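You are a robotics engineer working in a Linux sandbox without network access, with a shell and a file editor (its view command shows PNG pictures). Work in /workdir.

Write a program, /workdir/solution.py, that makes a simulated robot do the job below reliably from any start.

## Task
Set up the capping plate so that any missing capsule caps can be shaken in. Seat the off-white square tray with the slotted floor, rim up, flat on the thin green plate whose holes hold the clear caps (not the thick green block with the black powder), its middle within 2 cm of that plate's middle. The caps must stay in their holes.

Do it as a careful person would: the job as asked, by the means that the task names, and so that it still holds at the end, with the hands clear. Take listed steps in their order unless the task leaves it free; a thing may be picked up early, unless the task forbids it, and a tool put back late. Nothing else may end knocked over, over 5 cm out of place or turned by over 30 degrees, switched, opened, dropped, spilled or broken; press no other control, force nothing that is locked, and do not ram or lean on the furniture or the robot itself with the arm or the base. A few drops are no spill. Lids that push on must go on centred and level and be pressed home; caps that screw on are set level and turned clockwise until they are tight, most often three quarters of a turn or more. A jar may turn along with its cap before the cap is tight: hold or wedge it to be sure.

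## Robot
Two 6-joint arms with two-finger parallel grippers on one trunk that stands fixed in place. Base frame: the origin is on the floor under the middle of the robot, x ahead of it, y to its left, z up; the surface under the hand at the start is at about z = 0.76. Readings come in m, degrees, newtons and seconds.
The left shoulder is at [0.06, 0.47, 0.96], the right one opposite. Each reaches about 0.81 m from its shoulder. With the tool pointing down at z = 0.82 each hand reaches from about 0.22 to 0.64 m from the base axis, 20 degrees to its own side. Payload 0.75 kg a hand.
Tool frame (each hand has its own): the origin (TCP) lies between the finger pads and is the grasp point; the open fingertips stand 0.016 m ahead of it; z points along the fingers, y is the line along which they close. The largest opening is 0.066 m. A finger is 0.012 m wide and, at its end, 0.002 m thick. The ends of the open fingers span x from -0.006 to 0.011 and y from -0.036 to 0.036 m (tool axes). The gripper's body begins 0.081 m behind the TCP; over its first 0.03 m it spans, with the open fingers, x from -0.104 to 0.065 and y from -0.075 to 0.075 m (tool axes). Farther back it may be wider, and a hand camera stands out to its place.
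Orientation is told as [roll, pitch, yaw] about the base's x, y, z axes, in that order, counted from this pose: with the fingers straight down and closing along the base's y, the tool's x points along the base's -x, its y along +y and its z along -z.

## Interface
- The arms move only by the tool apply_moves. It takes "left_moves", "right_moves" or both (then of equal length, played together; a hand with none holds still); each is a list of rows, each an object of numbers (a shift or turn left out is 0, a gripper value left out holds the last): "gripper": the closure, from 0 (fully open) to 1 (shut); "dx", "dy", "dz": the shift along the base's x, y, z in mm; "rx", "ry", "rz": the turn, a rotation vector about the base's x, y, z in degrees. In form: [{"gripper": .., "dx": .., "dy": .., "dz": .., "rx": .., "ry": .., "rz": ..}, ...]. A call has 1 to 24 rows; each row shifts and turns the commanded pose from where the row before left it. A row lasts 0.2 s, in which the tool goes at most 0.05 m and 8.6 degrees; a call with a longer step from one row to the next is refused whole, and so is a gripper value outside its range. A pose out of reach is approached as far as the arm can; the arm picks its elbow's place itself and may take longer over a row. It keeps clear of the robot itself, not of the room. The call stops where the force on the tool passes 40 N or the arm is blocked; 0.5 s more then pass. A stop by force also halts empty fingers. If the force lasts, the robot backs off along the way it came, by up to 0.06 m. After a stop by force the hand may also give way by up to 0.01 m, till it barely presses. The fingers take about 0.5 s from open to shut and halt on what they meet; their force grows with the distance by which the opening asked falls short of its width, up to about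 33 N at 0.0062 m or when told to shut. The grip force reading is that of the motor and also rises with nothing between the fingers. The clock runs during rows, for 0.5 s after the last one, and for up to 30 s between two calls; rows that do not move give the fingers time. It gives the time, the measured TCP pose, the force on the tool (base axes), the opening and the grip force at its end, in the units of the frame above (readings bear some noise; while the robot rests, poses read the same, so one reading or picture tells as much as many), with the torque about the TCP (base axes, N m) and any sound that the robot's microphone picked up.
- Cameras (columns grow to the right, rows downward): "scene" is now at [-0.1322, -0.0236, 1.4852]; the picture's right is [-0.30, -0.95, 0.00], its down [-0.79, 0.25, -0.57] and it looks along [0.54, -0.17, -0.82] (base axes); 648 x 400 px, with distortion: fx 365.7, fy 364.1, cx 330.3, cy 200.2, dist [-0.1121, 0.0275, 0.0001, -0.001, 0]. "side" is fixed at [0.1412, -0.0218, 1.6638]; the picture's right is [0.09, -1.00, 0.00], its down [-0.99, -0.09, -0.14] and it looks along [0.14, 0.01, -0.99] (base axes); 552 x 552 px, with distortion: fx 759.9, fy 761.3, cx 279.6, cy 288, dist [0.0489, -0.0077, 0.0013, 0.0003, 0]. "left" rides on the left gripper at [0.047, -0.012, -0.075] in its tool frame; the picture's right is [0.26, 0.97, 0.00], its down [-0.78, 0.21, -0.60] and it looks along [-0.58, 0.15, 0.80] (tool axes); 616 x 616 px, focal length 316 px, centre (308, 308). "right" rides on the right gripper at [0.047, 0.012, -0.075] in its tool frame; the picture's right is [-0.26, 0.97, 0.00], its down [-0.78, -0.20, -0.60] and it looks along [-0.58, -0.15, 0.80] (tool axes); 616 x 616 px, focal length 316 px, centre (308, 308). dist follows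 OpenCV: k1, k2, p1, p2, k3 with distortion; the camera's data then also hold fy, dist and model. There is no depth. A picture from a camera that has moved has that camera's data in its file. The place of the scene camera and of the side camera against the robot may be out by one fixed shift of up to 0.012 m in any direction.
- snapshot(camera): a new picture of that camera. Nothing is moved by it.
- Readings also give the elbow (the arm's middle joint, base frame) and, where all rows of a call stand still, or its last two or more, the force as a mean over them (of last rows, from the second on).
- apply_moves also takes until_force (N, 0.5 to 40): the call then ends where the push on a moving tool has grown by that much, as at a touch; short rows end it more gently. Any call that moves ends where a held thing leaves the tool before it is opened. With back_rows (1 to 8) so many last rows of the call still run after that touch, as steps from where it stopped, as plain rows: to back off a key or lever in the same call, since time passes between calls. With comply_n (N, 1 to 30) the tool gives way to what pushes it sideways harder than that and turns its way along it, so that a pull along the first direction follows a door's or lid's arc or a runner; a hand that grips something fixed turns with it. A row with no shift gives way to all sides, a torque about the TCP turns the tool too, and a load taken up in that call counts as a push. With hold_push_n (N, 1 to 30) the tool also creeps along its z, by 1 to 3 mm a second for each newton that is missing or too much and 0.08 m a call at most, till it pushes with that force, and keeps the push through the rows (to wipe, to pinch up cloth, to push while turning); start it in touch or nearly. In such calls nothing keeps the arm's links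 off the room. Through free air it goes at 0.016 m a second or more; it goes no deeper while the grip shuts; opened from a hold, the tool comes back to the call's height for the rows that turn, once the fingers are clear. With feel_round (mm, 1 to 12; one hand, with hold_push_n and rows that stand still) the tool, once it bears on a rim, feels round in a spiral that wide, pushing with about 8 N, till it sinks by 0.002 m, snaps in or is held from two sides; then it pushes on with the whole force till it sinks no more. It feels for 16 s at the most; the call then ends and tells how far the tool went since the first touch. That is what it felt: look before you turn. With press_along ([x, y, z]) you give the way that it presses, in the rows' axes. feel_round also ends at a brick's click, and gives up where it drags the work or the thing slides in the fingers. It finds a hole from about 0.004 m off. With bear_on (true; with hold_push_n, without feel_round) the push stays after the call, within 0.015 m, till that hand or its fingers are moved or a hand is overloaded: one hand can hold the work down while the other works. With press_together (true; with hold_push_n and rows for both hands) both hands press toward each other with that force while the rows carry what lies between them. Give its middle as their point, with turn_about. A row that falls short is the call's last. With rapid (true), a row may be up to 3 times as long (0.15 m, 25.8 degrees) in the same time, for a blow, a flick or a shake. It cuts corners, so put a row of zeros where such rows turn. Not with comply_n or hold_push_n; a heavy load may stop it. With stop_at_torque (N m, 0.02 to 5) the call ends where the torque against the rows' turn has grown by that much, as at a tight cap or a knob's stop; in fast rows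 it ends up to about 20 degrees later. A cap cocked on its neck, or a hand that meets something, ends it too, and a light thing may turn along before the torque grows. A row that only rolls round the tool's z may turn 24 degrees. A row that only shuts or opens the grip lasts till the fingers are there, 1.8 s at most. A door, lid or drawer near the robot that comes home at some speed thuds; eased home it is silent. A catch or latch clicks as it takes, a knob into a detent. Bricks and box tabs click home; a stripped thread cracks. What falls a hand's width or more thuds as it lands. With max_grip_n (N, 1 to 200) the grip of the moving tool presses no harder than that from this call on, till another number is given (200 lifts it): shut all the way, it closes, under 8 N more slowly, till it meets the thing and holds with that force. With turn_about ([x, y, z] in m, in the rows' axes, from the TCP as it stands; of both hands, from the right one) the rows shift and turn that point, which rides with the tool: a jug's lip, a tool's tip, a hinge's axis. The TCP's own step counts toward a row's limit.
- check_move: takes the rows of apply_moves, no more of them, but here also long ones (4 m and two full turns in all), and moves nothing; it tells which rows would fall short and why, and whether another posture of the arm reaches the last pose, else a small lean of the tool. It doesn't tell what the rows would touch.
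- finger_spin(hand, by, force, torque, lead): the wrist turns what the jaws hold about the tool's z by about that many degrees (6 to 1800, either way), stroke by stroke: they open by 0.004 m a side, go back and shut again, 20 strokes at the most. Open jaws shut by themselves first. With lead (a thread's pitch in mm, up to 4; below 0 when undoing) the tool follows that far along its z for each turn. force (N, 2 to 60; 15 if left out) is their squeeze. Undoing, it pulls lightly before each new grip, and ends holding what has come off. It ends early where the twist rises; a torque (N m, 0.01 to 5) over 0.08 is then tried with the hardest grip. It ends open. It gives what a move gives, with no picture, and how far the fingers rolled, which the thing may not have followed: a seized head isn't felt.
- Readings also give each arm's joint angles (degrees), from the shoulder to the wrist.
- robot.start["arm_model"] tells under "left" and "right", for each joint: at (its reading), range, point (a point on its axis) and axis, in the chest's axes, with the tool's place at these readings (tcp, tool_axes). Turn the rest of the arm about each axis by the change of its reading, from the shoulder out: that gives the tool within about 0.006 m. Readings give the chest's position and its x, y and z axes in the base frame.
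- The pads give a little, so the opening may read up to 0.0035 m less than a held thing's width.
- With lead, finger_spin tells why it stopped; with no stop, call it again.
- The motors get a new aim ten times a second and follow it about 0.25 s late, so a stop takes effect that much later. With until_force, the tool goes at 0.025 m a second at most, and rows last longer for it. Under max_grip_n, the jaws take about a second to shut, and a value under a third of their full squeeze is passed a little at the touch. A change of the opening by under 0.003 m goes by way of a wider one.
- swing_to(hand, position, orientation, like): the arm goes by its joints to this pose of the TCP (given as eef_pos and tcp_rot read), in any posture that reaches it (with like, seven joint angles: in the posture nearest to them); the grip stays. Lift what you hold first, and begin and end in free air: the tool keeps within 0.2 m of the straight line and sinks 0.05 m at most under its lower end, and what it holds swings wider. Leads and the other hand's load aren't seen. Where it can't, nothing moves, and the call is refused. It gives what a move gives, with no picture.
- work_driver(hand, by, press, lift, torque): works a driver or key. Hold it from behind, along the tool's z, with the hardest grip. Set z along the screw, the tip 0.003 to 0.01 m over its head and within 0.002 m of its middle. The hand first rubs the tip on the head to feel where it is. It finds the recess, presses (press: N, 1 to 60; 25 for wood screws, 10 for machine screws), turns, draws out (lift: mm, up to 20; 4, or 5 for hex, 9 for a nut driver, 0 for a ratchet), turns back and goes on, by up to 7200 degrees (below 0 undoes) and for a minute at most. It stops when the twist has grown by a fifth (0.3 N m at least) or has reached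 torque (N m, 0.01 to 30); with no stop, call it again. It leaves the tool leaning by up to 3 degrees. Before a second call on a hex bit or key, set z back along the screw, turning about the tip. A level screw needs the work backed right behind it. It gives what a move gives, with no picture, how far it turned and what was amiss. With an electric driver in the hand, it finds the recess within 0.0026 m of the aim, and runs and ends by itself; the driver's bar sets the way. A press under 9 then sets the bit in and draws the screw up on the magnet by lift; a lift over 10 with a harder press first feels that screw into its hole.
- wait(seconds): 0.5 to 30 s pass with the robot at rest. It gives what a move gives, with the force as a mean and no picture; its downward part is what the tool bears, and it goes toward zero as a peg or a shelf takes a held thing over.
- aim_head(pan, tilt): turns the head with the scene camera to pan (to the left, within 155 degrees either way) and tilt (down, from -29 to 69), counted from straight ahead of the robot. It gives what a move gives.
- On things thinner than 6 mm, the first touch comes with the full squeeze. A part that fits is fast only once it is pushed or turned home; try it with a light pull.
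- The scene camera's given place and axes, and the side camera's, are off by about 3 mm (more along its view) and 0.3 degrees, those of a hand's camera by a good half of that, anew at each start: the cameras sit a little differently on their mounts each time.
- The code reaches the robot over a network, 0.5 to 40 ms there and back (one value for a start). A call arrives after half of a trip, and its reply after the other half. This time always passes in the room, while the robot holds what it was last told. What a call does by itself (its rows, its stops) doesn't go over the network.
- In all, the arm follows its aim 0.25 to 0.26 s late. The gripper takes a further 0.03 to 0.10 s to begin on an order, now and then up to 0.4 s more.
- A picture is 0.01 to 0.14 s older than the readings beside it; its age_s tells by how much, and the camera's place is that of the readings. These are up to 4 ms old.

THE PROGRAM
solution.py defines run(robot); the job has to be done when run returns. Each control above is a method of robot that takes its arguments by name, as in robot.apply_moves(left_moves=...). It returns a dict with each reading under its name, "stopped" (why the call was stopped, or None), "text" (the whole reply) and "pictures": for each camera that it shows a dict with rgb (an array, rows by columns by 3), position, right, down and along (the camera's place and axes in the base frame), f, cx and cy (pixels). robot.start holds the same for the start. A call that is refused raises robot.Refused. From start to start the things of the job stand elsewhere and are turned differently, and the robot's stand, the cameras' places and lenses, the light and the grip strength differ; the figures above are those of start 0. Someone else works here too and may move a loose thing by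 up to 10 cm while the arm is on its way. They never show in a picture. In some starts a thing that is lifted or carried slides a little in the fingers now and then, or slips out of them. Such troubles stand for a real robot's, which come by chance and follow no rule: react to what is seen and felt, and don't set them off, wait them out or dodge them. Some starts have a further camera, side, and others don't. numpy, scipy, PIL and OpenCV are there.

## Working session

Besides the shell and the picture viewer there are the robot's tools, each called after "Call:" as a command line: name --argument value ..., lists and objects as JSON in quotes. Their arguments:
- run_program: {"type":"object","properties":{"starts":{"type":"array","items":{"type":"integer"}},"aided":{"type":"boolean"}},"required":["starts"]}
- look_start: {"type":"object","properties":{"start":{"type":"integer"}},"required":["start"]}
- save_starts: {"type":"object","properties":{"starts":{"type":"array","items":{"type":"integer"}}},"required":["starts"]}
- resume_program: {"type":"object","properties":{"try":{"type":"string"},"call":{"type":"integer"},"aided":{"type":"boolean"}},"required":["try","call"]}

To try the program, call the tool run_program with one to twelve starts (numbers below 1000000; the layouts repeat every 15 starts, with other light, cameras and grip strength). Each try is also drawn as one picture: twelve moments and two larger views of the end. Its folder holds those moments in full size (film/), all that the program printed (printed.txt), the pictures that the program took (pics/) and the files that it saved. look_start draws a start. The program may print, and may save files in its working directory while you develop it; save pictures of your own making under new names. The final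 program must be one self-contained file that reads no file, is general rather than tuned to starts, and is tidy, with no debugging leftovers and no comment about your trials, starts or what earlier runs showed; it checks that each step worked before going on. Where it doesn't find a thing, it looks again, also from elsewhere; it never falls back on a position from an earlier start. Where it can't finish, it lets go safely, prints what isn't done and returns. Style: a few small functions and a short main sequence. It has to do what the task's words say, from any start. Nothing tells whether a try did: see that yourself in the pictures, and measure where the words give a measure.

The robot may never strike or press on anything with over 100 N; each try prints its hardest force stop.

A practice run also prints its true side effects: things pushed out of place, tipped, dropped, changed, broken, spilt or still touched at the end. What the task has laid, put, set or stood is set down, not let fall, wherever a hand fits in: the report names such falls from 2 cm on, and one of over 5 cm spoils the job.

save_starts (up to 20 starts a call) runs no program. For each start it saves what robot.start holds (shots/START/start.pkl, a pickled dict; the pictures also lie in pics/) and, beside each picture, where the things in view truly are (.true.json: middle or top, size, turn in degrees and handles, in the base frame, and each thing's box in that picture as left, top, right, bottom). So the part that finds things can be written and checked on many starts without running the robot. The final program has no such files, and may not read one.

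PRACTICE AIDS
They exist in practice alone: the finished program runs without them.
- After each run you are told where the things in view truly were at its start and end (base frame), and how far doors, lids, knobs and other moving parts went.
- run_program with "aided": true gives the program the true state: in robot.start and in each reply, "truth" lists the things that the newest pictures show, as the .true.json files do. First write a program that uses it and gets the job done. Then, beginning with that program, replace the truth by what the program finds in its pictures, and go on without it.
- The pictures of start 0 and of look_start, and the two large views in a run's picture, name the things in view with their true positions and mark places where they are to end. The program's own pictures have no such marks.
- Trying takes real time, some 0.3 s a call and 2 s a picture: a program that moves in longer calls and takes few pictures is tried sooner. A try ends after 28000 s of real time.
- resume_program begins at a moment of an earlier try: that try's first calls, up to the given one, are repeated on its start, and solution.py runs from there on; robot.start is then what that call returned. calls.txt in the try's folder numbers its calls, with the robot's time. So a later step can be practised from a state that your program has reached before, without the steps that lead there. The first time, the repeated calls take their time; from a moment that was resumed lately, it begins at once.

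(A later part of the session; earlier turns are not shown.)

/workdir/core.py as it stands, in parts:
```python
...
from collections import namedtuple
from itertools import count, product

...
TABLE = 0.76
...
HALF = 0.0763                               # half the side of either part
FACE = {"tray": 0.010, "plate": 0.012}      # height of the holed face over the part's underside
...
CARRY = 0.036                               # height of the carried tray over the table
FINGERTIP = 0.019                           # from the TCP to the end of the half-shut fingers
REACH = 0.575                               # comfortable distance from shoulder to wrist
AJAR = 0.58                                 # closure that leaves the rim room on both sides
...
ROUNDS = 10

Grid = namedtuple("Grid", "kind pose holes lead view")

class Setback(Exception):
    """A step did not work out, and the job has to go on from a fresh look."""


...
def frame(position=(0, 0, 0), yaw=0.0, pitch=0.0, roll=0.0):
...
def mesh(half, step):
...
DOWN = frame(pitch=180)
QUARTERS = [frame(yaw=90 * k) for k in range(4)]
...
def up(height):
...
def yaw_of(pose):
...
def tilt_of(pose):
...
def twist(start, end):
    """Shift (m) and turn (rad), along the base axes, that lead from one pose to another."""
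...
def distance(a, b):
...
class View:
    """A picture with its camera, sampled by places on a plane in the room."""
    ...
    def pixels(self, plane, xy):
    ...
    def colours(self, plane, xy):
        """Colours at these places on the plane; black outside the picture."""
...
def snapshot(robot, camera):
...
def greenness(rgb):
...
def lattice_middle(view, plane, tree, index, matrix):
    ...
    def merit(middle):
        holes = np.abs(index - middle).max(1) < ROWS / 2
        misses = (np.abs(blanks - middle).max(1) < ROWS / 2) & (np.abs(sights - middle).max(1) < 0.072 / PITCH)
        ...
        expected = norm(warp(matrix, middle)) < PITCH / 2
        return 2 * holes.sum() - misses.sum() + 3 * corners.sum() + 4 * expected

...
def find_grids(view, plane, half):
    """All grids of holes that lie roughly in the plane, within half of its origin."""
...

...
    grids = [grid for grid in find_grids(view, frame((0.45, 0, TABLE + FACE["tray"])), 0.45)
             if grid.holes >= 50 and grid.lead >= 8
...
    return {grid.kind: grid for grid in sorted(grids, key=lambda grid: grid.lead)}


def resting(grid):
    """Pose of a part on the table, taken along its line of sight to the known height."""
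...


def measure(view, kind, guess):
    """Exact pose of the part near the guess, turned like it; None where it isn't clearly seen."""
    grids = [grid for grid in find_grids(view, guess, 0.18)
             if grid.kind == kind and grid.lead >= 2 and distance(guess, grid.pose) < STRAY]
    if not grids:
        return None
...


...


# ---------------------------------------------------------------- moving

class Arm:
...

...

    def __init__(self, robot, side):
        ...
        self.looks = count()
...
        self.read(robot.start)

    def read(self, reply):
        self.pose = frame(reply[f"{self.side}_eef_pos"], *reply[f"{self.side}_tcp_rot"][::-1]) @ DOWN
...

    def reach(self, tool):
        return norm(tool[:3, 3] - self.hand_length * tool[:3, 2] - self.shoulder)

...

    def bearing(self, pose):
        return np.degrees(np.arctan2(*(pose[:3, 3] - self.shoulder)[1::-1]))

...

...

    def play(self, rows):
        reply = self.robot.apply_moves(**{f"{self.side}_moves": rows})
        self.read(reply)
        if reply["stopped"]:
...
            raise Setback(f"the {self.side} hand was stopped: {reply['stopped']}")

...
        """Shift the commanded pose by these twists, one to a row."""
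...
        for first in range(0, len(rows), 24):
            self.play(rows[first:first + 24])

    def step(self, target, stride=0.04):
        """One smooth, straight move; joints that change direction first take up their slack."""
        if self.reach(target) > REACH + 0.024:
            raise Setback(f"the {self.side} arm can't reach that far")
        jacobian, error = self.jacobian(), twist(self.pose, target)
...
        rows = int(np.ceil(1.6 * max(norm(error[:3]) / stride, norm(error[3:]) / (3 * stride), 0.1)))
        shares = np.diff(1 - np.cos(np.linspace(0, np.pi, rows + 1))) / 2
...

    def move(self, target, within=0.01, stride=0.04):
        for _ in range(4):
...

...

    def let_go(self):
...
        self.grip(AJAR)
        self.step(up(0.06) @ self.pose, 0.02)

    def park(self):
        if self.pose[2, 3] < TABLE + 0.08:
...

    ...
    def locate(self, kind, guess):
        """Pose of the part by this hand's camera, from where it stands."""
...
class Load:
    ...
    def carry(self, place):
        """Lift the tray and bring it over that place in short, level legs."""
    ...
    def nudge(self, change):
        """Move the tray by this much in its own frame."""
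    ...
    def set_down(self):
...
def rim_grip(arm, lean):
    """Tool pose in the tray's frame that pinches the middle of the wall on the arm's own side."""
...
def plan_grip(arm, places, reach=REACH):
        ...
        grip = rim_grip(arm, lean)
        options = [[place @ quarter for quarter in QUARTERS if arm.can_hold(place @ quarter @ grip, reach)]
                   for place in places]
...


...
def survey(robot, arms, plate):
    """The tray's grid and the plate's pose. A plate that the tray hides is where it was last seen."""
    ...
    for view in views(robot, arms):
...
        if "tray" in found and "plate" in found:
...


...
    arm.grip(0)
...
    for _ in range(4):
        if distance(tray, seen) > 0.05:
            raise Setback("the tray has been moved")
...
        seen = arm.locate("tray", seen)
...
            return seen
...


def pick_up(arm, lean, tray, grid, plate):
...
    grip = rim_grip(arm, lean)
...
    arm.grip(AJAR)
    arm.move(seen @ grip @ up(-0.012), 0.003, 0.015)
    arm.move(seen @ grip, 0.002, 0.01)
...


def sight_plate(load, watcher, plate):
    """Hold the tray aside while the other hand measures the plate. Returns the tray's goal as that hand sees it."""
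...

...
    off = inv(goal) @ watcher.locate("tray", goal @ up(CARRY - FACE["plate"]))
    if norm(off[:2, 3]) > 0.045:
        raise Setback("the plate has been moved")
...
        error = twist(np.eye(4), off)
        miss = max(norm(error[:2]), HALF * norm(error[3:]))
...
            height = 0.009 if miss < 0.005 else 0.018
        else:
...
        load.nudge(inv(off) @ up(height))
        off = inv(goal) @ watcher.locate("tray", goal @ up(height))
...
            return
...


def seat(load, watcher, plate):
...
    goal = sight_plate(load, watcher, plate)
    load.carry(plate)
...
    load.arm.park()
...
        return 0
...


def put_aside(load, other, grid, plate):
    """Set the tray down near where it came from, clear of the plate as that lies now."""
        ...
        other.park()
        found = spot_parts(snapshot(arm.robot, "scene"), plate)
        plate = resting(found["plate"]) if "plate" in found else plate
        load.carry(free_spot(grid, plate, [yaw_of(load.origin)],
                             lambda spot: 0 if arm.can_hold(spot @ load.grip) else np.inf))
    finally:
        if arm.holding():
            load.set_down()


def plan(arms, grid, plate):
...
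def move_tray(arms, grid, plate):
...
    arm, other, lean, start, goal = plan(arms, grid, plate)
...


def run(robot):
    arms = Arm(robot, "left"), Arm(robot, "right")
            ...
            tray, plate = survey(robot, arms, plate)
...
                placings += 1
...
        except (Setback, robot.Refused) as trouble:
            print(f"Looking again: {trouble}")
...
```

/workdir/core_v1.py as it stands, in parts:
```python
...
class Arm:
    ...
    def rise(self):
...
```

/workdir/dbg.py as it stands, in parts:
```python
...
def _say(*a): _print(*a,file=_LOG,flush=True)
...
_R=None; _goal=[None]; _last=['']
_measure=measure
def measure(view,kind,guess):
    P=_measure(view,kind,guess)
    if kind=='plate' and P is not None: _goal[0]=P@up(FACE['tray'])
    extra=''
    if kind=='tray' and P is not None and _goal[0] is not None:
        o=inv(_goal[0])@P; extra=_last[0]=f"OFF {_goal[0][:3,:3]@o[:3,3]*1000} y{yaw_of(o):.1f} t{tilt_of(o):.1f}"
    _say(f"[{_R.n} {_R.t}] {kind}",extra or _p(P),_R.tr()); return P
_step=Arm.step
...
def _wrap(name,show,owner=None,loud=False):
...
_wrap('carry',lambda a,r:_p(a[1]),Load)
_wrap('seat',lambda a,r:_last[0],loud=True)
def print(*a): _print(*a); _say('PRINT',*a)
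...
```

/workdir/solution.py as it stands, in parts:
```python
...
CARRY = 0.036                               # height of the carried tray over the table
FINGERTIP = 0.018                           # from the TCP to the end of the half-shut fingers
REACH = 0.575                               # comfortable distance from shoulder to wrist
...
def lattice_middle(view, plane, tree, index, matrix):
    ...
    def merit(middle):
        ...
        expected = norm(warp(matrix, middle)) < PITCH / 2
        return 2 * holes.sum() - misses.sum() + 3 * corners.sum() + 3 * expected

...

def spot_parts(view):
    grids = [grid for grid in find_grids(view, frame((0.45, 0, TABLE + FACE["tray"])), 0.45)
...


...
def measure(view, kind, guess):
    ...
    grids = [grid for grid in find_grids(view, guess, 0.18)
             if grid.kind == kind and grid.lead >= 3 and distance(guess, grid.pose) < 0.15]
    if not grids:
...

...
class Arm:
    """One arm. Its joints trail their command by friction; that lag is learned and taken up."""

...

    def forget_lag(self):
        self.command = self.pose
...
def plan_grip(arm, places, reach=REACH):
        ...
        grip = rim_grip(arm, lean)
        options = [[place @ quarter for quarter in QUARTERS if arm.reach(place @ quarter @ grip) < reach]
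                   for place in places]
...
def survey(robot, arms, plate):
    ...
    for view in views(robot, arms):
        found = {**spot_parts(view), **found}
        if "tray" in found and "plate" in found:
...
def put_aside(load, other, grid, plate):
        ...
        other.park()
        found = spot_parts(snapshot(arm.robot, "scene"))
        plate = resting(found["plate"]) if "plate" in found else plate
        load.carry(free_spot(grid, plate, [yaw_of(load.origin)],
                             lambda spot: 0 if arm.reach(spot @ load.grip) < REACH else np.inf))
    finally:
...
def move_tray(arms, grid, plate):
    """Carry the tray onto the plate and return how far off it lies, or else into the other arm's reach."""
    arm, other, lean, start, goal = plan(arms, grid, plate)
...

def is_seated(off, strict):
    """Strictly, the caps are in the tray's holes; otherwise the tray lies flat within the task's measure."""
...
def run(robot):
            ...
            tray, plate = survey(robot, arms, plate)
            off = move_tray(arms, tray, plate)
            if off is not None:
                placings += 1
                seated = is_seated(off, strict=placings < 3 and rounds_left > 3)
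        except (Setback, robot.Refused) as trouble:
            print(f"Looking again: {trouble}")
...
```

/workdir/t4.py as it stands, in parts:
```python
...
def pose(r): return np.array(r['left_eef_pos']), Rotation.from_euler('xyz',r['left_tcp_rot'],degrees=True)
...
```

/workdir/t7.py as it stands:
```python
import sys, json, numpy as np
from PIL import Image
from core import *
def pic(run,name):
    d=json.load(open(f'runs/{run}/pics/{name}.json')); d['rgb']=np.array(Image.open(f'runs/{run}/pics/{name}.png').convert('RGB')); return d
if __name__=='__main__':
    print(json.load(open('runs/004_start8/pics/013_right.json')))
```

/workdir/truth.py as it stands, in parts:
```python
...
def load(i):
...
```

View /workdir/view/t13.png

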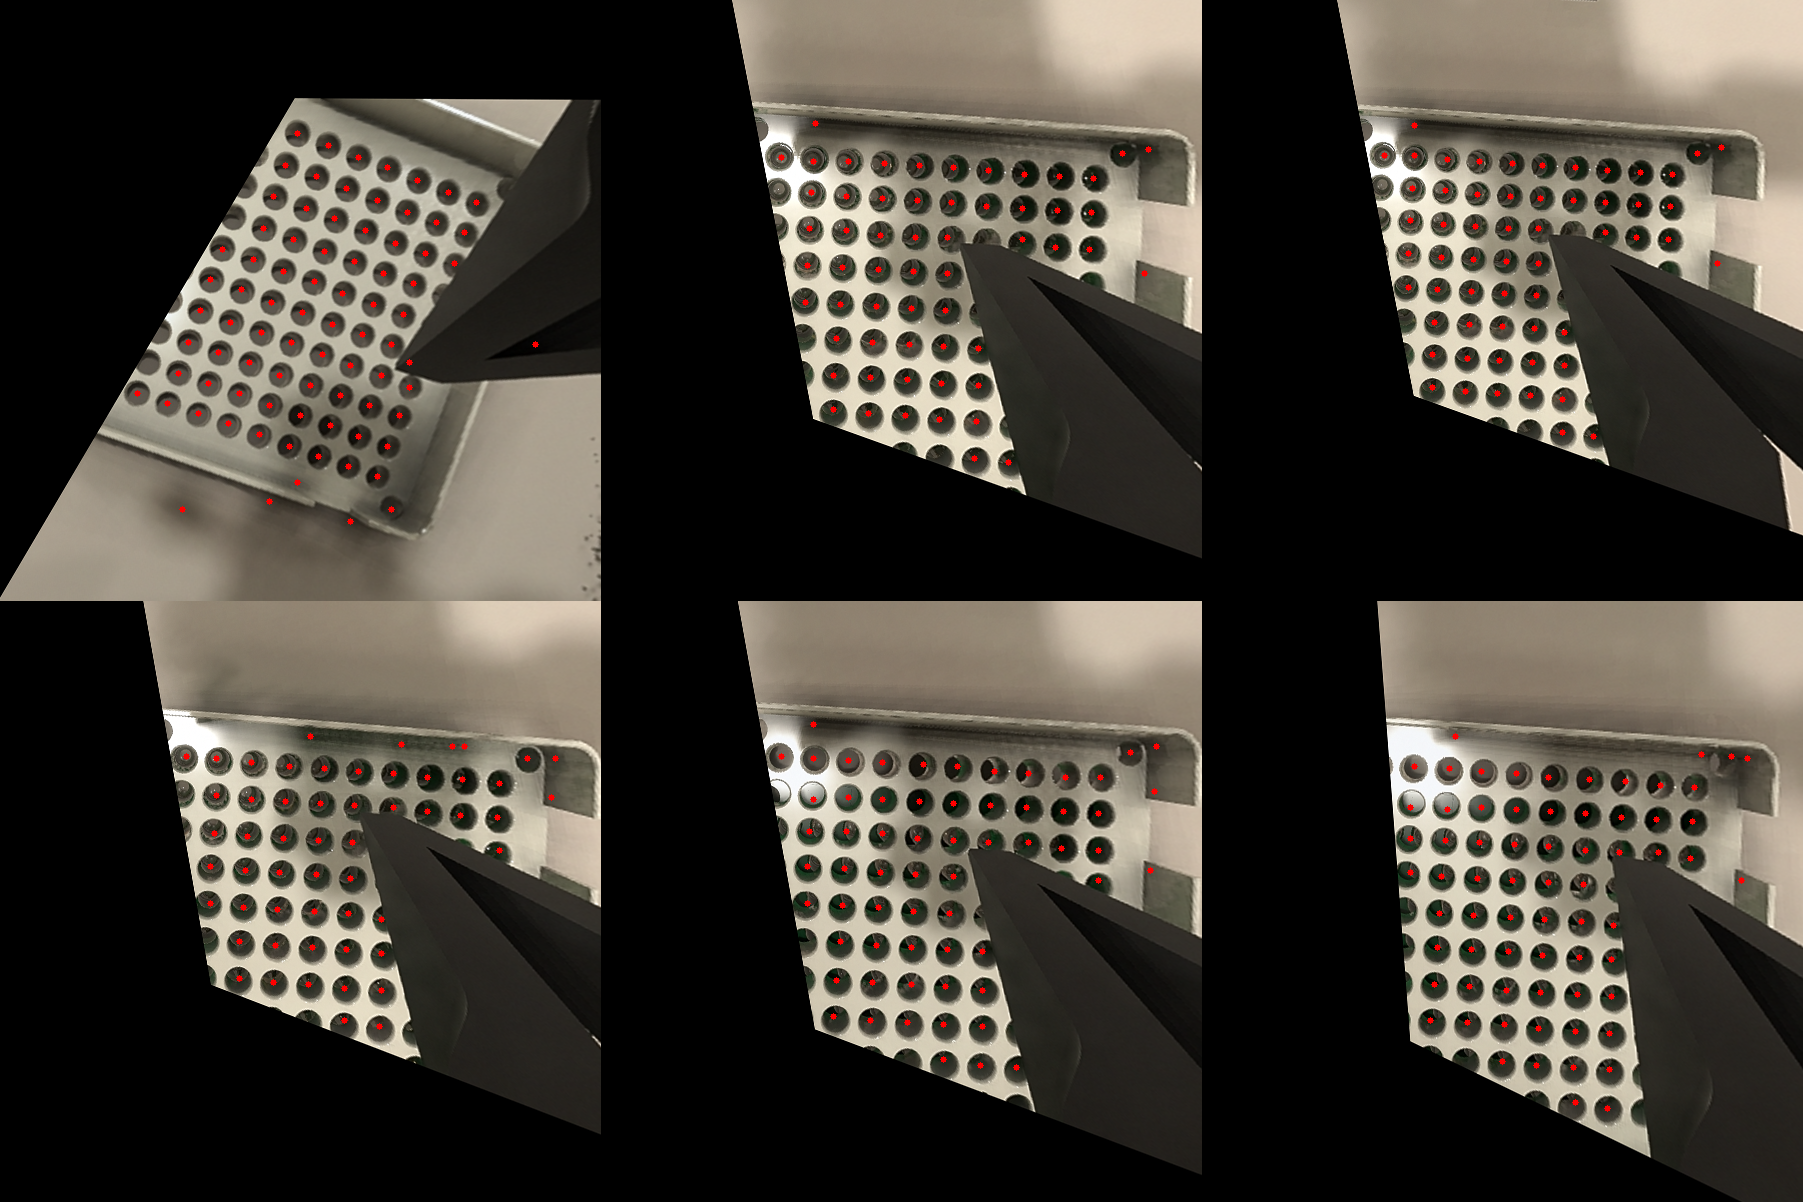

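```bash
cd /workdir; grep -c "streak" core.py; cat > p2.py <<'E'
s=open('core.py').read()
def rep(a,b):
    global s
    assert s.count(a)==1,(s.count(a),a)
    s=s.replace(a,b)
def between(a,b,new):
    global s
    i=s.index(a); j=s.index(b,i)
    s=s[:i]+new+s[j:]
rep("3 * corners.sum() + 3 * expected","3 * corners.sum() + 4 * expected")
rep("grid.lead >= 3 and distance(guess, grid.pose) < 0.15]","grid.lead >= 2 and distance(guess, grid.pose) < STRAY]")
rep('''ROUNDS = 10
''','''STRAY = 0.13                                # a part is never farther than this from where it was last seen
ROUNDS = 10
''')
rep("FINGERTIP = 0.018 ","FINGERTIP = 0.019 ")
between("def spot_parts(view):","def resting(grid):",'''def spot_parts(view, plate=None):
    """The clearly seen grids by kind. Once the plate is known, a green grid far from it doesn't count."""
    grids = [grid for grid in find_grids(view, frame((0.45, 0, TABLE + FACE["tray"])), 0.45)
             if grid.holes >= 50 and grid.lead >= 8
             and (grid.kind != "plate" or plate is None or distance(plate, grid.pose) < STRAY)]
    return {grid.kind: grid for grid in sorted(grids, key=lambda grid: grid.lead)}


''')
rep('''# ---------------------------------------------------------------- moving
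''','''def plate_shows_under(view, tray):
    """Whether the plate's green side runs all along under the tray's near edge, and no green lies in front of it."""
    facing = max((tray @ quarter for quarter in QUARTERS), key=lambda pose: (inv(pose) @ view.pose)[0, 3])
    lines = np.stack(np.meshgrid((HALF, HALF + 0.02), np.linspace(-0.06, 0.06, 25), indexing="ij"), -1)
    side, front = np.mean(greenness(view.colours(facing @ up(-0.017), lines)) > 0.08, axis=1)
    return side > 0.7 and front < 0.3


# ---------------------------------------------------------------- moving
''')
rep('''"""One arm. Its joints trail their command by friction; that lag is learned and taken up."""''',
    '''"""One arm. Friction lets each joint's command wander within a band before the joint follows."""''')
rep('''        self.read(robot.start)
        self.forget_lag()
''','''        self.slack = np.zeros(6)            # where each joint's command stands within its band
        self.read(robot.start)
''')
between("    def forget_lag(self):","    def reach(self, tool):","")
between("    def play(self, rows):","    def move(self, target",'''    def band(self):
        """Half the width of each joint's friction band (rad); the shoulder's grows with the lever."""
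        lever = norm(self.pose[:2, 3] - self.shoulder[:2])
        return np.radians([0.14, 0.28 + 2.0 * lever, 0.55, 0.15, 0.18, 0.15])

    def play(self, rows):
        reply = self.robot.apply_moves(**{f"{self.side}_moves": rows})
        self.read(reply)
        if reply["stopped"]:
            self.slack = np.zeros(6)
            raise Setback(f"the {self.side} hand was stopped: {reply['stopped']}")

    def shift(self, twists):
        """Shift the commanded pose by these twists, one to a row."""
        rows = [dict(zip(("dx", "dy", "dz", "rx", "ry", "rz"), np.r_[by[:3] * 1000, np.degrees(by[3:])].tolist()))
                for by in twists]
        for first in range(0, len(rows), 24):
            self.play(rows[first:first + 24])

    def step(self, target, stride=0.04):
        """One smooth, straight move; joints that change direction first take up their slack."""
        if self.reach(target) > REACH + 0.024:
            raise Setback(f"the {self.side} arm can't reach that far")
        jacobian, error = self.jacobian(), twist(self.pose, target)
        first = np.linalg.pinv(jacobian, 0.01) @ error
        taut = np.where(np.abs(first) > np.radians(0.04), np.sign(first) * self.band(), self.slack)
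        rows = int(np.ceil(1.6 * max(norm(error[:3]) / stride, norm(error[3:]) / (3 * stride), 0.1)))
        shares = np.diff(1 - np.cos(np.linspace(0, np.pi, rows + 1))) / 2
        self.shift([jacobian @ (taut - self.slack) / 2] * 2 + [share * error for share in shares])
        self.slack, band = taut, self.band()
        for turns in np.linspace(first, np.linalg.pinv(self.jacobian(), 0.01) @ error, 10):
            self.slack = np.clip(self.slack + turns / 10, -band, band)

''')
between("    def let_go(self):","    def park(self):",'''    def let_go(self):
        """Take the push off the joints, so that the hand doesn't sink into the tray, then open and rise."""
        self.shift([-self.jacobian() @ self.slack / 2] * 2)
        self.slack = np.zeros(6)
        self.grip(AJAR)
        self.step(up(0.06) @ self.pose, 0.02)

''')
rep('''    def bearing(self, pose):''','''    def can_hold(self, tool, reach=REACH):
        """Whether the pose is within reach and leaves the wrist room to roll."""
        roll = self.sign * (yaw_of(tool @ DOWN) - self.bearing(tool))
        return self.reach(tool) < reach and abs((roll + 180) % 360 - 180) < 140

    def bearing(self, pose):''')
rep("if arm.reach(place @ quarter @ grip) < reach]","if arm.can_hold(place @ quarter @ grip, reach)]")
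rep("0 if arm.reach(spot @ load.grip) < REACH else np.inf","0 if arm.can_hold(spot @ load.grip) else np.inf")
rep("found = {**spot_parts(view), **found}","found = {**spot_parts(view, plate), **found}")
rep('''spot_parts(snapshot(arm.robot, "scene"))''','''spot_parts(snapshot(arm.robot, "scene"), plate)''')
between("def pick_up(","    arm.grip(AJAR)\n    arm.move(seen",'''def hover(arm, grip, tray):
    """Bring the open hand over the rim, guided by its own camera. Returns the tray's pose as that sees it."""
    arm.grip(0)
    arm.move(tray @ grip @ frame((0.03, 0, -0.085)))
    seen = arm.locate("tray", tray)
    for _ in range(4):
        if distance(tray, seen) > 0.05:
            raise Setback("the tray has been moved")
        arm.move(seen @ grip @ up(-0.04), 0.003)
        seen = arm.locate("tray", seen)
        if norm(twist(arm.pose, seen @ grip @ up(-0.04))[:3]) < 0.005:
            return seen
    raise Setback("the hand doesn't settle over the tray")


def pick_up(arm, lean, tray, grid, plate):
    """Pinch the tray's rim."""
    grip = rim_grip(arm, lean)
    seen = hover(arm, grip, tray)
''')
between("def seat(load","def put_aside(",'''def lower_onto_caps(load, watcher, goal):
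    """Line the tray up just above the caps, then lower it over them. It is never dragged across them or forced."""
    off = inv(goal) @ watcher.locate("tray", goal @ up(CARRY - FACE["plate"]))
    if norm(off[:2, 3]) > 0.045:
        raise Setback("the plate has been moved")
    for allowed in np.linspace(0.0008, 0.004, 30):
        error = twist(np.eye(4), off)
        miss = max(norm(error[:2]), HALF * norm(error[3:]))
        if miss > allowed:
            height = 0.009 if miss < 0.005 else 0.018
        else:
            height = next(stage for stage in (0.009, 0.005, -0.001) if stage < error[2] - 0.003 or stage < 0)
        load.nudge(inv(off) @ up(height))
        off = inv(goal) @ watcher.locate("tray", goal @ up(height))
        if height < 0 and norm(off[:2, 3]) < allowed + 0.001 and off[2, 3] < 0.007:
            return
    raise Setback("the tray can't be lined up with the plate")


def seat(load, watcher, plate):
    """Set the tray on the plate and let go. Returns how well it sits: 2 over the caps, 1 flat and near, else 0."""
    goal = sight_plate(load, watcher, plate)
    load.carry(plate)
    lower_onto_caps(load, watcher, goal)
    load.arm.park()
    tray = watcher.locate("tray", goal)
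    off = inv(goal) @ tray
    aside, height = norm(off[:2, 3]), off[2, 3]
    if aside > 0.015 or abs(height) > 0.006 or tilt_of(off) > 2.5:
        return 0
    return 1 + (aside < 0.004 and height < 0.003 and plate_shows_under(snapshot(watcher.robot, watcher.side), tray))


''')
rep('''"""Carry the tray onto the plate and return how far off it lies, or else into the other arm's reach."""''',
    '''"""Carry the tray onto the plate and return how well it sits, or else carry it into the other arm's reach."""''')
between("def is_seated(off","def run(robot):","")
rep('''            off = move_tray(arms, tray, plate)
            if off is not None:
                placings += 1
                seated = is_seated(off, strict=placings < 3 and rounds_left > 3)
''','''            fit = move_tray(arms, tray, plate)
            if fit is not None:
                placings += 1
                seated = fit >= (2 if placings < 3 and rounds_left > 3 else 1)
''')
open('core.py','w').write(s)
E
python3 p2.py && python3 t6.py 0 1 2 3 4 5 6 7 8 9 10 11 12 13 14 | sed 's/\[(.*)\] //'; grep -n "seat " runs/008_start*/log.txt | cut -c1-200; ls runs/008_start1/pics | tail -4;  ls runs/008_start0/pics | tail -4; ls runs/008_start4/pics | tail -4
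```

```text
3
0 [[0.0, 3.0], [2.0, 1.0]] right -20 -10 11 direct 1.1 0.0
1 [[6.0, 1.0], [7.0, -0.0]] left 0 32 -15 ('relay', [0.4, 0.06], np.float64(0.051), 0) 1.2 2.3
2 [[1.0, 8.0], [1.0, 6.0]] left 0 38 0 ('relay', [0.415, 0.06], np.float64(0.054), -10) 0.7 1.9
3 [[2.0, -1.0], [2.0, -3.0]] left 0 -9 66 direct 0.7 0.0
4 [[12.0, -0.0], [11.0, -2.0]] left 0 16 12 direct 0.6 0.0
5 [[7.0, -2.0], [7.0, -5.0]] left 0 -22 15 ('relay', [0.4, 0.075], np.float64(0.042), 10) 0.7 1.7
6 [[6.0, 8.0], [7.0, 6.0]] right -10 6 22 direct 0.8 0.0
7 [[5.0, 1.0], [5.0, -2.0]] left 0 18 30 ('relay', [0.325, 0.09], np.float64(0.051), 0) 0.7 1.7
8 [[3.0, 0.0], [3.0, -2.0]] right 0 -26 19 direct 0.7 0.0
9 [[9.0, 0.0], [8.0, -3.0]] left 0 41 -30 ('relay', [0.415, 0.045], np.float64(0.053), 0) 0.6 2.0
10 [[8.0, 8.0], [9.0, 6.0]] right 0 -39 -10 direct 0.5 0.0
11 [[10.0, -11.0], [13.0, -15.0]] left 0 -3 -15 ('relay', [0.355, 0.09], np.float64(0.057), 0) 0.7 2.1
12 [[-3.0, 5.0], [-4.0, 4.0]] right -10 -6 45 direct 0.7 0.0
13 [[7.0, -4.0], [5.0, -6.0]] left 0 -16 0 ('relay', [0.415, 0.0], np.float64(0.05), 0) 0.9 2.2
14 [[4.0, -8.0], [6.0, -12.0]] left 0 -8 0 ('relay', [0.37, 0.06], np.float64(0.049), 0) 0.8 1.8
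runs/008_start0/log.txt:86:[91 123.2] seat OFF [ 1.5 -1.2 -3.1] y-0.2 t1.0 | T [0.324, -0.17, 0.786] t0 rel [ 1. -1.  0.] y0 P[0.323, -0.169] c10
runs/008_start0/log.txt:87:PRINT [91 123.2] seat OFF [ 1.5 -1.2 -3.1] y-0.2 t1.0 | T [0.324, -0.17, 0.786] t0 rel [ 1. -1.  0.] y0 P[0.323, -0.169] c10
runs/008_start0/log.txt:142:[150 195.1] seat OFF [-1.1  6.9 -0.1] y0.8 t0.6 | T [0.322, -0.163, 0.786] t0 rel [0. 0. 0.] y1 P[0.322, -0.163] c7
runs/008_start0/log.txt:143:PRINT [150 195.1] seat OFF [-1.1  6.9 -0.1] y0.8 t0.6 | T [0.322, -0.163, 0.786] t0 rel [0. 0. 0.] y1 P[0.322, -0.163] c7
runs/008_start0/log.txt:223:[235 294.7] seat OFF [-0.6  1.1  0.7] y0.2 t0.6 | T [0.322, -0.162, 0.786] t0 rel [0. 0. 0.] y0 P[0.322, -0.162] c7
runs/008_start0/log.txt:224:PRINT [235 294.7] seat OFF [-0.6  1.1  0.7] y0.2 t0.6 | T [0.322, -0.162, 0.786] t0 rel [0. 0. 0.] y0 P[0.322, -0.162] c7
runs/008_start1/log.txt:80:[82 106.7] seat OFF [ 1.3 -1.4 -2.2] y-0.1 t0.1 | T [0.426, -0.175, 0.786] t0 rel [ 1. -1.  0.] y0 P[0.425, -0.174] c7
runs/008_start1/log.txt:81:PRINT [82 106.7] seat OFF [ 1.3 -1.4 -2.2] y-0.1 t0.1 | T [0.426, -0.175, 0.786] t0 rel [ 1. -1.  0.] y0 P[0.425, -0.174] c7
runs/008_start4/log.txt:63:[67 78.4] seat OFF [  2.  -10.3   2.9] y-0.1 t1.0 | T [0.351, -0.05, 0.789] t1 rel [  3. -13.   3.] y0 P[0.348, -0.037] c3
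runs/008_start4/log.txt:64:PRINT [67 78.4] seat OFF [  2.  -10.3   2.9] y-0.1 t1.0 | T [0.351, -0.05, 0.789] t1 rel [  3. -13.   3.] y0 P[0.348, -0.037] c3
runs/008_start4/log.txt:123:[128 149.1] seat OFF [ 4.  -8.9  2.4] y0.2 t0.8 | T [0.351, -0.045, 0.788] t1 rel [0. 1. 2.] y0 P[0.351, -0.046] c13
runs/008_start4/log.txt:124:PRINT [128 149.1] seat OFF [ 4.  -8.9  2.4] y0.2 t0.8 | T [0.351, -0.045, 0.788] t1 rel [0. 1. 2.] y0 P[0.351, -0.046] c13
runs/008_start4/log.txt:287:[261 295.1] seat OFF [ 2.  -6.7  3. ] y0.7 t1.2 | T [0.355, -0.057, 0.788] t1 rel [-1.  1.  2.] y0 P[0.356, -0.058] c7
runs/008_start4/log.txt:288:PRINT [261 295.1] seat OFF [ 2.  -6.7  3. ] y0.7 t1.2 | T [0.355, -0.057, 0.788] t1 rel [-1.  1.  2.] y0 P[0.356, -0.058] c7
094_left.json
094_left.png
099_left.json
099_left.png
264_left.json
264_left.png
269_left.json
269_left.png
290_right.json
290_right.png
295_right.json
295_right.png
```

```bash
cd /workdir; cat > t14.py <<'E'
from t7 import *
ims=[]
for run,name,g in (('008_start1','099_left',frame((0.426,-0.175,0.782))),('008_start0','269_left',frame((0.322,-0.162,0.782))),('008_start4','295_right',frame((0.355,-0.057,0.782)))):
    v=View(pic(run,name)); t=measure(v,'tray',g)
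    facing = max((t @ q for q in QUARTERS), key=lambda pose: (inv(pose) @ v.pose)[0, 3])
    lines = np.stack(np.meshgrid((HALF, HALF + 0.02), np.linspace(-0.06, 0.06, 25), indexing="ij"), -1)
    print(plate_shows_under(v,t), greenness(v.colours(facing@up(-0.017),lines)).round(2)[:,::3])
    im=v.rgb.copy()
    for u in v.pixels(facing@up(-0.017),lines).reshape(-1,2): cv2.circle(im,tuple(int(round(x)) for x in u),1,(255,0,0),-1)
    ims.append(im)
Image.fromarray(np.hstack(ims)).save('view/t14.png')
E
python3 t14.py
```

```text
False [[-0.05 -0.09 -0.06 -0.03 -0.06 -0.05 -0.03 -0.06  0.  ]
 [-0.11 -0.13 -0.11 -0.11 -0.1   0.    0.    0.    0.  ]]
False [[-0.11 -0.08 -0.07 -0.09 -0.06 -0.09 -0.08 -0.09  0.  ]
 [-0.1  -0.09 -0.1  -0.1  -0.1  -0.09  0.    0.    0.  ]]
False [[ 0.   -0.02 -0.01 -0.02 -0.02 -0.01 -0.02 -0.03 -0.02]
 [ 0.    0.   -0.1  -0.07 -0.09 -0.08 -0.09 -0.08 -0.09]]
```

View /workdir/view/t14.png

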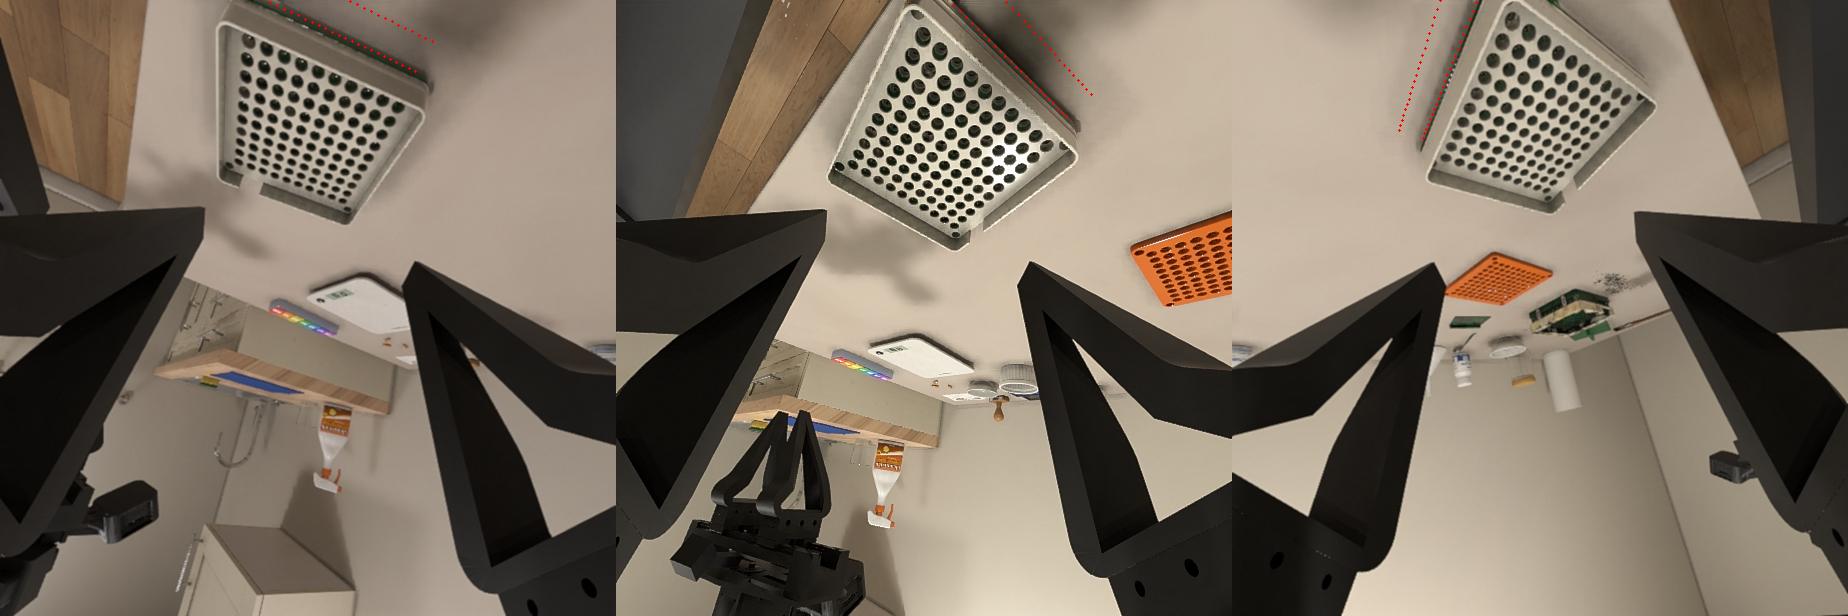

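```bash
cd /workdir; cat > p3.py <<'E'
s=open('core.py').read()
def rep(a,b):
    global s
    assert s.count(a)==1,(s.count(a),a)
    s=s.replace(a,b)
def between(a,b,new):
    global s
    i=s.index(a); j=s.index(b,i) if b else len(s)
    s=s[:i]+new+s[j:]
between("def plate_shows_under(","# ---------------------------------------------------------------- moving",'''def green_around(grid):
    """Share of the tray's surroundings that is green, as it is where the plate sticks out from under it."""
    xy = mesh(HALF + 0.04, 0.005)
    around = xy[np.abs(xy).max(-1) > HALF + 0.015]
    return np.mean(greenness(grid.view.colours(grid.pose @ up(-FACE["tray"]), around)) > 0.08)


''')
rep('''class Setback(Exception):''','''class Fit(IntEnum):
    """How well the tray sits on the plate."""
    OFF = 0
    FLAT = 1
    OVER_CAPS = 2


class Setback(Exception):''')
rep("from itertools import","from enum import IntEnum\nfrom itertools import")
between("def seat(load","def put_aside(",'''def seat(load, watcher, plate):
    """Set the tray on the plate, let go and see how well it sits."""
    goal = sight_plate(load, watcher, plate)
    load.carry(plate)
    lower_onto_caps(load, watcher, goal)
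    load.arm.park()
    off = inv(goal) @ watcher.locate("tray", goal)
    aside, height = norm(off[:2, 3]), off[2, 3]
    if aside > 0.015 or abs(height) > 0.006 or tilt_of(off) > 2.5:
        return Fit.OFF
    return Fit.OVER_CAPS if aside < 0.004 and height < 0.003 else Fit.FLAT


''')
rep('''        load.set_down()
        return None
''','''        load.set_down()
        return Fit.OFF
''')
between("def run(robot):",None,'''def run(robot):
    arms = Arm(robot, "left"), Arm(robot, "right")
    plate, fit, placings = None, Fit.OFF, 0
    for rounds_left in range(ROUNDS, -1, -1):
        try:
            for arm in sorted(arms, key=lambda arm: arm.pose[2, 3]):
                arm.park()
            tray, plate = survey(robot, arms, plate)
            good_enough = placings >= 3 or rounds_left < 4
            if fit and (good_enough or fit == Fit.OVER_CAPS and green_around(tray) < 0.04):
                print("The tray is seated on the capping plate.")
                return
            if rounds_left:
                fit = Fit.OFF
                fit = move_tray(arms, tray, plate)
                placings += fit > Fit.OFF
        except (Setback, robot.Refused) as trouble:
            print(f"Looking again: {trouble}")
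    print("Not done: the tray could not be seen seated on the capping plate.")
''')
open('core.py','w').write(s)

s=open('dbg.py').read()
rep("_wrap('seat',lambda a,r:_last[0],loud=True)","_wrap('seat',lambda a,r:(int(r),_last[0]),loud=True)\n_wrap('green_around',lambda a,r:r)")
rep("    P=_measure(view,kind,guess)\n","    P=_measure(view,kind,guess); kind2=kind+str([(g.kind,int(g.holes),int(g.lead)) for g in _G[0]])\n")
rep('''_say(f"[{_R.n} {_R.t}] {kind}",''','''_say(f"[{_R.n} {_R.t}] {kind2}",''')
rep("_measure=measure\n","_measure=measure\n_G=[[]]; _fg=find_grids\ndef find_grids(*a):\n    _G[0]=_fg(*a); return _G[0]\n")
open('dbg.py','w').write(s)
E
python3 p3.py; cat > t15.py <<'E'
from core import *; from truth import load
for i in range(15):
    s,th,_=load(i); v=View(s['pictures']['scene']); f=spot_parts(v); g=f['plate']
    print(i,round(green_around(g._replace(pose=g.pose@up(0.01))),3),[round(green_around(g._replace(pose=frame(d)@g.pose@up(0.01))),2) for d in ((.05,0,0),(-.05,0,0),(0,.05,0),(0,-.05,0))])
E
python3 t15.py; cat core.py dbg.py > solution.py; python3 -c "import solution"; rm -f log.txt
```

```text
0 0.0 [np.float64(0.18), np.float64(0.1), np.float64(0.04), np.float64(0.18)]
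1 0.0 [np.float64(0.05), np.float64(0.13), np.float64(0.18), np.float64(0.08)]
2 0.0 [np.float64(0.12), np.float64(0.09), np.float64(0.04), np.float64(0.18)]
3 0.0 [np.float64(0.19), np.float64(0.06), np.float64(0.08), np.float64(0.21)]
4 0.0 [np.float64(0.14), np.float64(0.16), np.float64(0.13), np.float64(0.17)]
5 0.0 [np.float64(0.14), np.float64(0.18), np.float64(0.12), np.float64(0.19)]
6 0.0 [np.float64(0.07), np.float64(0.06), np.float64(0.02), np.float64(0.1)]
7 0.0 [np.float64(0.21), np.float64(0.23), np.float64(0.22), np.float64(0.24)]
8 0.0 [np.float64(0.12), np.float64(0.18), np.float64(0.18), np.float64(0.18)]
9 0.0 [np.float64(0.28), np.float64(0.14), np.float64(0.21), np.float64(0.2)]
10 0.0 [np.float64(0.18), np.float64(0.18), np.float64(0.18), np.float64(0.19)]
11 0.0 [np.float64(0.11), np.float64(0.15), np.float64(0.13), np.float64(0.09)]
12 0.0 [np.float64(0.1), np.float64(0.2), np.float64(0.1), np.float64(0.16)]
13 0.0 [np.float64(0.14), np.float64(0.01), np.float64(0.09), np.float64(0.04)]
14 0.0 [np.float64(0.11), np.float64(0.17), np.float64(0.18), np.float64(0.18)]
```

```bash
cd /workdir; sed -i 's/green_around(tray) < 0.04/green_around(tray) < 0.015/' core.py; cat core.py dbg.py > solution.py
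```

```text
(no output)
```

Call:
run_program --starts '[15,18,19,26]' --aided true

```text
start 15: the program ran to its end; ended at 204 s after 149 calls; force stops 0; side effects: none; picture: runs/010_start15/film.png
truly, at the start (base frame, m): capsule shaker tray middle [0.377, 0.106, 0.774], turned 80.0 degrees; capping plate face top [0.323, -0.169, 0.772], turned 100.0 degrees; capsule cap middle [0.384, -0.178, 0.77], turned 62.0 degrees; capsule cap middle [0.371, -0.18, 0.77], turned -149.0 degrees; capsule cap middle [0.386, -0.191, 0.77], turned -167.0 degrees; capsule cap middle [0.374, -0.193, 0.77], turned -167.0 degrees; capsule cap middle [0.382, -0.165, 0.77], turned 140.0 degrees; capsule cap middle [0.369, -0.167, 0.77], turned -160.0 degrees; capsule cap middle [0.358, -0.182, 0.77], turned -44.0 degrees; capsule cap middle [0.361, -0.195, 0.77], turned 162.0 degrees; capsule cap middle [0.389, -0.203, 0.77], turned 45.0 degrees; capsule cap middle [0.376, -0.206, 0.77], turned 79.0 degrees; capsule cap middle [0.356, -0.17, 0.77], turned 96.0 degrees; capsule cap middle [0.379, -0.152, 0.77], turned -4.0 degrees; capsule cap middle [0.367, -0.154, 0.77], turned 5.0 degrees; capsule cap middle [0.363, -0.208, 0.77], turned 105.0 degrees
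truly, at the end (base frame, m): capsule shaker tray middle [0.323, -0.17, 0.786], turned 100.0 degrees; capping plate face top [0.323, -0.169, 0.772], turned 100.0 degrees; capsule cap middle [0.314, -0.23, 0.77], turned -145.0 degrees; capsule cap middle [0.327, -0.228, 0.77], turned -36.0 degrees; capsule cap middle [0.302, -0.233, 0.77], turned -42.0 degrees; capsule cap middle [0.289, -0.235, 0.77], turned -18.0 degrees; capsule cap middle [0.312, -0.218, 0.77], turned -128.0 degrees; capsule cap middle [0.325, -0.215, 0.77], turned 30.0 degrees; capsule cap middle [0.299, -0.22, 0.77], turned 40.0 degrees; capsule cap middle [0.338, -0.213, 0.77], turned 132.0 degrees; capsule cap middle [0.351, -0.211, 0.77], turned 39.0 degrees; capsule cap middle [0.378, -0.219, 0.77], turned -133.0 degrees; capsule cap middle [0.31, -0.205, 0.77], turned 154.0 degrees; capsule cap middle [0.323, -0.203, 0.77], turned 26.0 degrees; capsule cap middle [0.335, -0.2, 0.77], turned -34.0 degrees; capsule cap middle [0.348, -0.198, 0.77], turned 25.0 degrees
truly, parts that move: sprung hole plate slides from 0 (shut) to 14 (open) mm: -0 at the start, -0 to -0 on the way, -0 at the end
STOP 22 stopped in row 3 (right hand): the held thing left the tool; the commanded pose is now the measured 
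Looking again: the right hand was stopped: stopped in row 3 (right hand): the held thing left the tool; the commanded pose is now the measured one
Looking again: the tray has been moved
STOP 47 stopped in row 3 (left hand): the held thing left the tool; the commanded pose is now the measured o
Looking again: the left hand was stopped: stopped in row 3 (left hand): the held thing left the tool; the commanded pose is now the measured one
[145 195.9] seat (2, 'OFF [ 0.6 -1.7 -2. ] y-0.1 t0.8') | T [0.323, -0.17, 0.786] t0 rel [ 0. -1.  0.] y0 P[0.323, -0.169] c8
The tray is seated on the capping plate.

start 18: the program ran to its end; ended at 57 s after 41 calls; force stops 0; side effects: none; picture: runs/010_start18/film.png
truly, at the start (base frame, m): capsule shaker tray middle [0.357, 0.123, 0.774], turned -9.0 degrees; capping plate face top [0.327, -0.087, 0.772], turned -114.0 degrees; capsule cap middle [0.363, -0.152, 0.77], turned 56.0 degrees; capsule cap middle [0.357, -0.164, 0.77], turned -76.0 degrees; capsule cap middle [0.368, -0.14, 0.77], turned 166.0 degrees; capsule cap middle [0.351, -0.147, 0.77], turned 100.0 degrees; capsule cap middle [0.373, -0.128, 0.77], turned 11.0 degrees; capsule cap middle [0.345, -0.159, 0.77], turned -43.0 degrees; capsule cap middle [0.356, -0.135, 0.77], turned -173.0 degrees; capsule cap middle [0.361, -0.123, 0.77], turned 139.0 degrees; capsule cap middle [0.378, -0.116, 0.77], turned 132.0 degrees; capsule cap middle [0.339, -0.142, 0.77], turned -110.0 degrees; capsule cap middle [0.333, -0.154, 0.77], turned -93.0 degrees; capsule cap middle [0.344, -0.13, 0.77], turned 169.0 degrees; capsule cap middle [0.366, -0.111, 0.77], turned -36.0 degrees; capsule cap middle [0.349, -0.118, 0.77], turned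 -98.0 degrees
truly, at the end (base frame, m): capsule shaker tray middle [0.326, -0.088, 0.787], turned -24.0 degrees; capping plate face top [0.327, -0.087, 0.772], turned -114.0 degrees; capsule cap middle [0.357, -0.164, 0.77], turned -77.0 degrees; capsule cap middle [0.362, -0.152, 0.77], turned 57.0 degrees; capsule cap middle [0.35, -0.147, 0.77], turned 97.0 degrees; capsule cap middle [0.344, -0.13, 0.77], turned 169.0 degrees; capsule cap middle [0.349, -0.118, 0.77], turned -99.0 degrees; capping plate middle [0.327, -0.087, 0.766], turned -114.0 degrees; capsule cap middle [0.324, -0.079, 0.77], turned 88.0 degrees; capsule cap middle [0.382, -0.076, 0.77], turned -164.0 degrees; capsule cap middle [0.387, -0.064, 0.77], turned 32.0 degrees; kitchen scale tare button middle [0.6, -0.419, 0.779], slid to -0.0 (shut 0.0, open 0.002); filled capsule body middle [0.602, 0.43, 0.785], turned -104.0 degrees; filled capsule body middle [0.602, 0.443, 0.785], turned -44.0 degrees; filled capsule body middle [0.602, 0.456, 0.785], turned 79.0 degrees; filled capsule body middle [0.602, 0.469, 0.785], turned 47.0 degrees
truly, parts that move: sprung hole plate slides from 0 (shut) to 14 (open) mm: -0 at the start, -0 to -0 on the way, -0 at the end; kitchen scale tare button slides from 0 (shut) to 2 (open) mm: -0 at the start, -0 to -0 on the way, -0 at the end
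[38 50.2] seat (2, 'OFF [-0.2 -0.1  0.2] y-0.3 t1.0') | T [0.326, -0.088, 0.787] t0 rel [-1. -1.  1.] y0 P[0.327, -0.087] c7
The tray is seated on the capping plate.

start 19: the program ran to its end; ended at 80 s after 68 calls; force stops 0; side effects: none; picture: runs/010_start19/film.png
truly, at the start (base frame, m): capsule shaker tray middle [0.381, 0.181, 0.774], turned -164.0 degrees; capping plate face top [0.35, -0.039, 0.772], turned -168.0 degrees; capsule cap middle [0.394, -0.09, 0.77], turned -69.0 degrees; capsule cap middle [0.407, -0.087, 0.77], turned 94.0 degrees; capsule cap middle [0.381, -0.092, 0.77], turned -114.0 degrees; capsule cap middle [0.419, -0.084, 0.77], turned 125.0 degrees; capsule cap middle [0.391, -0.077, 0.77], turned 142.0 degrees; capsule cap middle [0.404, -0.074, 0.77], turned -22.0 degrees; capsule cap middle [0.378, -0.08, 0.77], turned 53.0 degrees; capsule cap middle [0.417, -0.072, 0.77], turned 77.0 degrees; capsule cap middle [0.389, -0.064, 0.77], turned 8.0 degrees; capsule cap middle [0.401, -0.061, 0.77], turned 132.0 degrees; capsule cap middle [0.366, -0.082, 0.77], turned 81.0 degrees; capsule cap middle [0.376, -0.067, 0.77], turned 169.0 degrees; capsule cap middle [0.414, -0.059, 0.77], turned 49.0 degrees; capsule cap middle [0.356, -0.098, 0.77], turned 78.0 degrees
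truly, at the end (base frame, m): capsule shaker tray middle [0.35, -0.041, 0.788], turned -168.0 degrees; capping plate face top [0.35, -0.041, 0.772], turned -168.0 degrees; filled capsule body middle [0.602, 0.341, 0.785], turned -22.0 degrees; filled capsule body middle [0.602, 0.354, 0.785], turned -4.0 degrees; filled capsule body middle [0.602, 0.367, 0.785], turned 108.0 degrees; filled capsule body middle [0.602, 0.38, 0.785], turned -104.0 degrees; filled capsule body middle [0.602, 0.393, 0.785], turned -44.0 degrees; filled capsule body middle [0.602, 0.406, 0.785], turned 79.0 degrees; filled capsule body middle [0.602, 0.419, 0.785], turned 47.0 degrees; filled capsule body middle [0.602, 0.432, 0.785], turned 69.0 degrees; capping plate middle [0.35, -0.041, 0.766], turned -168.0 degrees; filled capsule body middle [0.602, 0.445, 0.785], turned -35.0 degrees; filled capsule body middle [0.602, 0.458, 0.785], turned 112.0 degrees; kitchen scale tare button middle [0.6, -0.469, 0.779], slid to -0.0 (shut 0.0, open 0.002); sprung hole plate middle [0.66, 0.4, 0.793], slid to -0.0 (shut 0.0, open 0.014); powder guard frame middle [0.66, 0.4, 0.802], turned -90.0 degrees
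truly, parts that move: sprung hole plate slides from 0 (shut) to 14 (open) mm: -0 at the start, -0 to -0 on the way, -0 at the end; kitchen scale tare button slides from 0 (shut) to 2 (open) mm: -0 at the start, -0 to -0 on the way, -0 at the end
[65 73.7] seat (2, 'OFF [ 0.6 -1.7  2.5] y0.1 t0.5') | T [0.35, -0.041, 0.788] t0 rel [0. 0. 2.] y0 P[0.35, -0.041] c0
The tray is seated on the capping plate.

start 26: the program ran to its end; ended at 110 s after 83 calls; force stops 0; side effects: none; picture: runs/010_start26/film.png
truly, at the start (base frame, m): capsule shaker tray middle [0.378, 0.188, 0.774], turned -93.0 degrees; capping plate face top [0.444, -0.115, 0.772], turned 13.0 degrees; capsule cap middle [0.376, -0.084, 0.77], turned -102.0 degrees; capsule cap middle [0.373, -0.072, 0.77], turned -53.0 degrees; capsule cap middle [0.392, -0.094, 0.77], turned -47.0 degrees; capsule cap middle [0.386, -0.069, 0.77], turned -84.0 degrees; capsule cap middle [0.389, -0.135, 0.77], turned -116.0 degrees; capsule cap middle [0.399, -0.066, 0.77], turned 112.0 degrees; capsule cap middle [0.414, -0.075, 0.77], turned -126.0 degrees; capping plate middle [0.444, -0.115, 0.766], turned 13.0 degrees; middle plate middle [0.627, 0.136, 0.764], turned -91.0 degrees; powder guard frame middle [0.66, 0.4, 0.802], turned -90.0 degrees; sprung hole plate middle [0.66, 0.4, 0.793], slid to -0.0 (shut 0.0, open 0.014)
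truly, at the end (base frame, m): capsule shaker tray middle [0.445, -0.114, 0.786], turned -76.0 degrees; capping plate face top [0.444, -0.115, 0.772], turned 14.0 degrees; capping plate middle [0.444, -0.115, 0.766], turned 14.0 degrees; capsule cap middle [0.386, -0.068, 0.77], turned -84.0 degrees; capsule cap middle [0.45, -0.053, 0.77], turned 136.0 degrees; kitchen scale tare button middle [0.6, -0.469, 0.779], slid to -0.0 (shut 0.0, open 0.002); sprung hole plate middle [0.66, 0.4, 0.793], slid to -0.0 (shut 0.0, open 0.014); powder guard frame middle [0.66, 0.4, 0.802], turned -90.0 degrees; body plate middle [0.66, 0.4, 0.784], turned -90.0 degrees; middle plate middle [0.627, 0.136, 0.764], turned -91.0 degrees; pill box's Monday lid middle [0.572, -0.604, 0.784], turned to -0.0 degrees (shut 0.0, open 125.0); kitchen scale middle [0.69, -0.42, 0.769], turned -94.0 degrees
truly, parts that move: sprung hole plate slides from 0 (shut) to 14 (open) mm: -0 at the start, -0 to -0 on the way, -0 at the end; kitchen scale tare button slides from 0 (shut) to 2 (open) mm: -0 at the start, -0 to -0 on the way, -0 at the end; pill box's Monday lid turns from 0 (shut) to 125 (open) degrees: -0 at the start, -0 to -0 on the way, -0 at the end
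[80 103.3] seat (2, 'OFF [ 1.2  0.8 -1.7] y0.4 t0.6') | T [0.445, -0.114, 0.786] t0 rel [1. 1. 0.] y0 P[0.444, -0.115] c7
The tray is seated on the capping plate.
```

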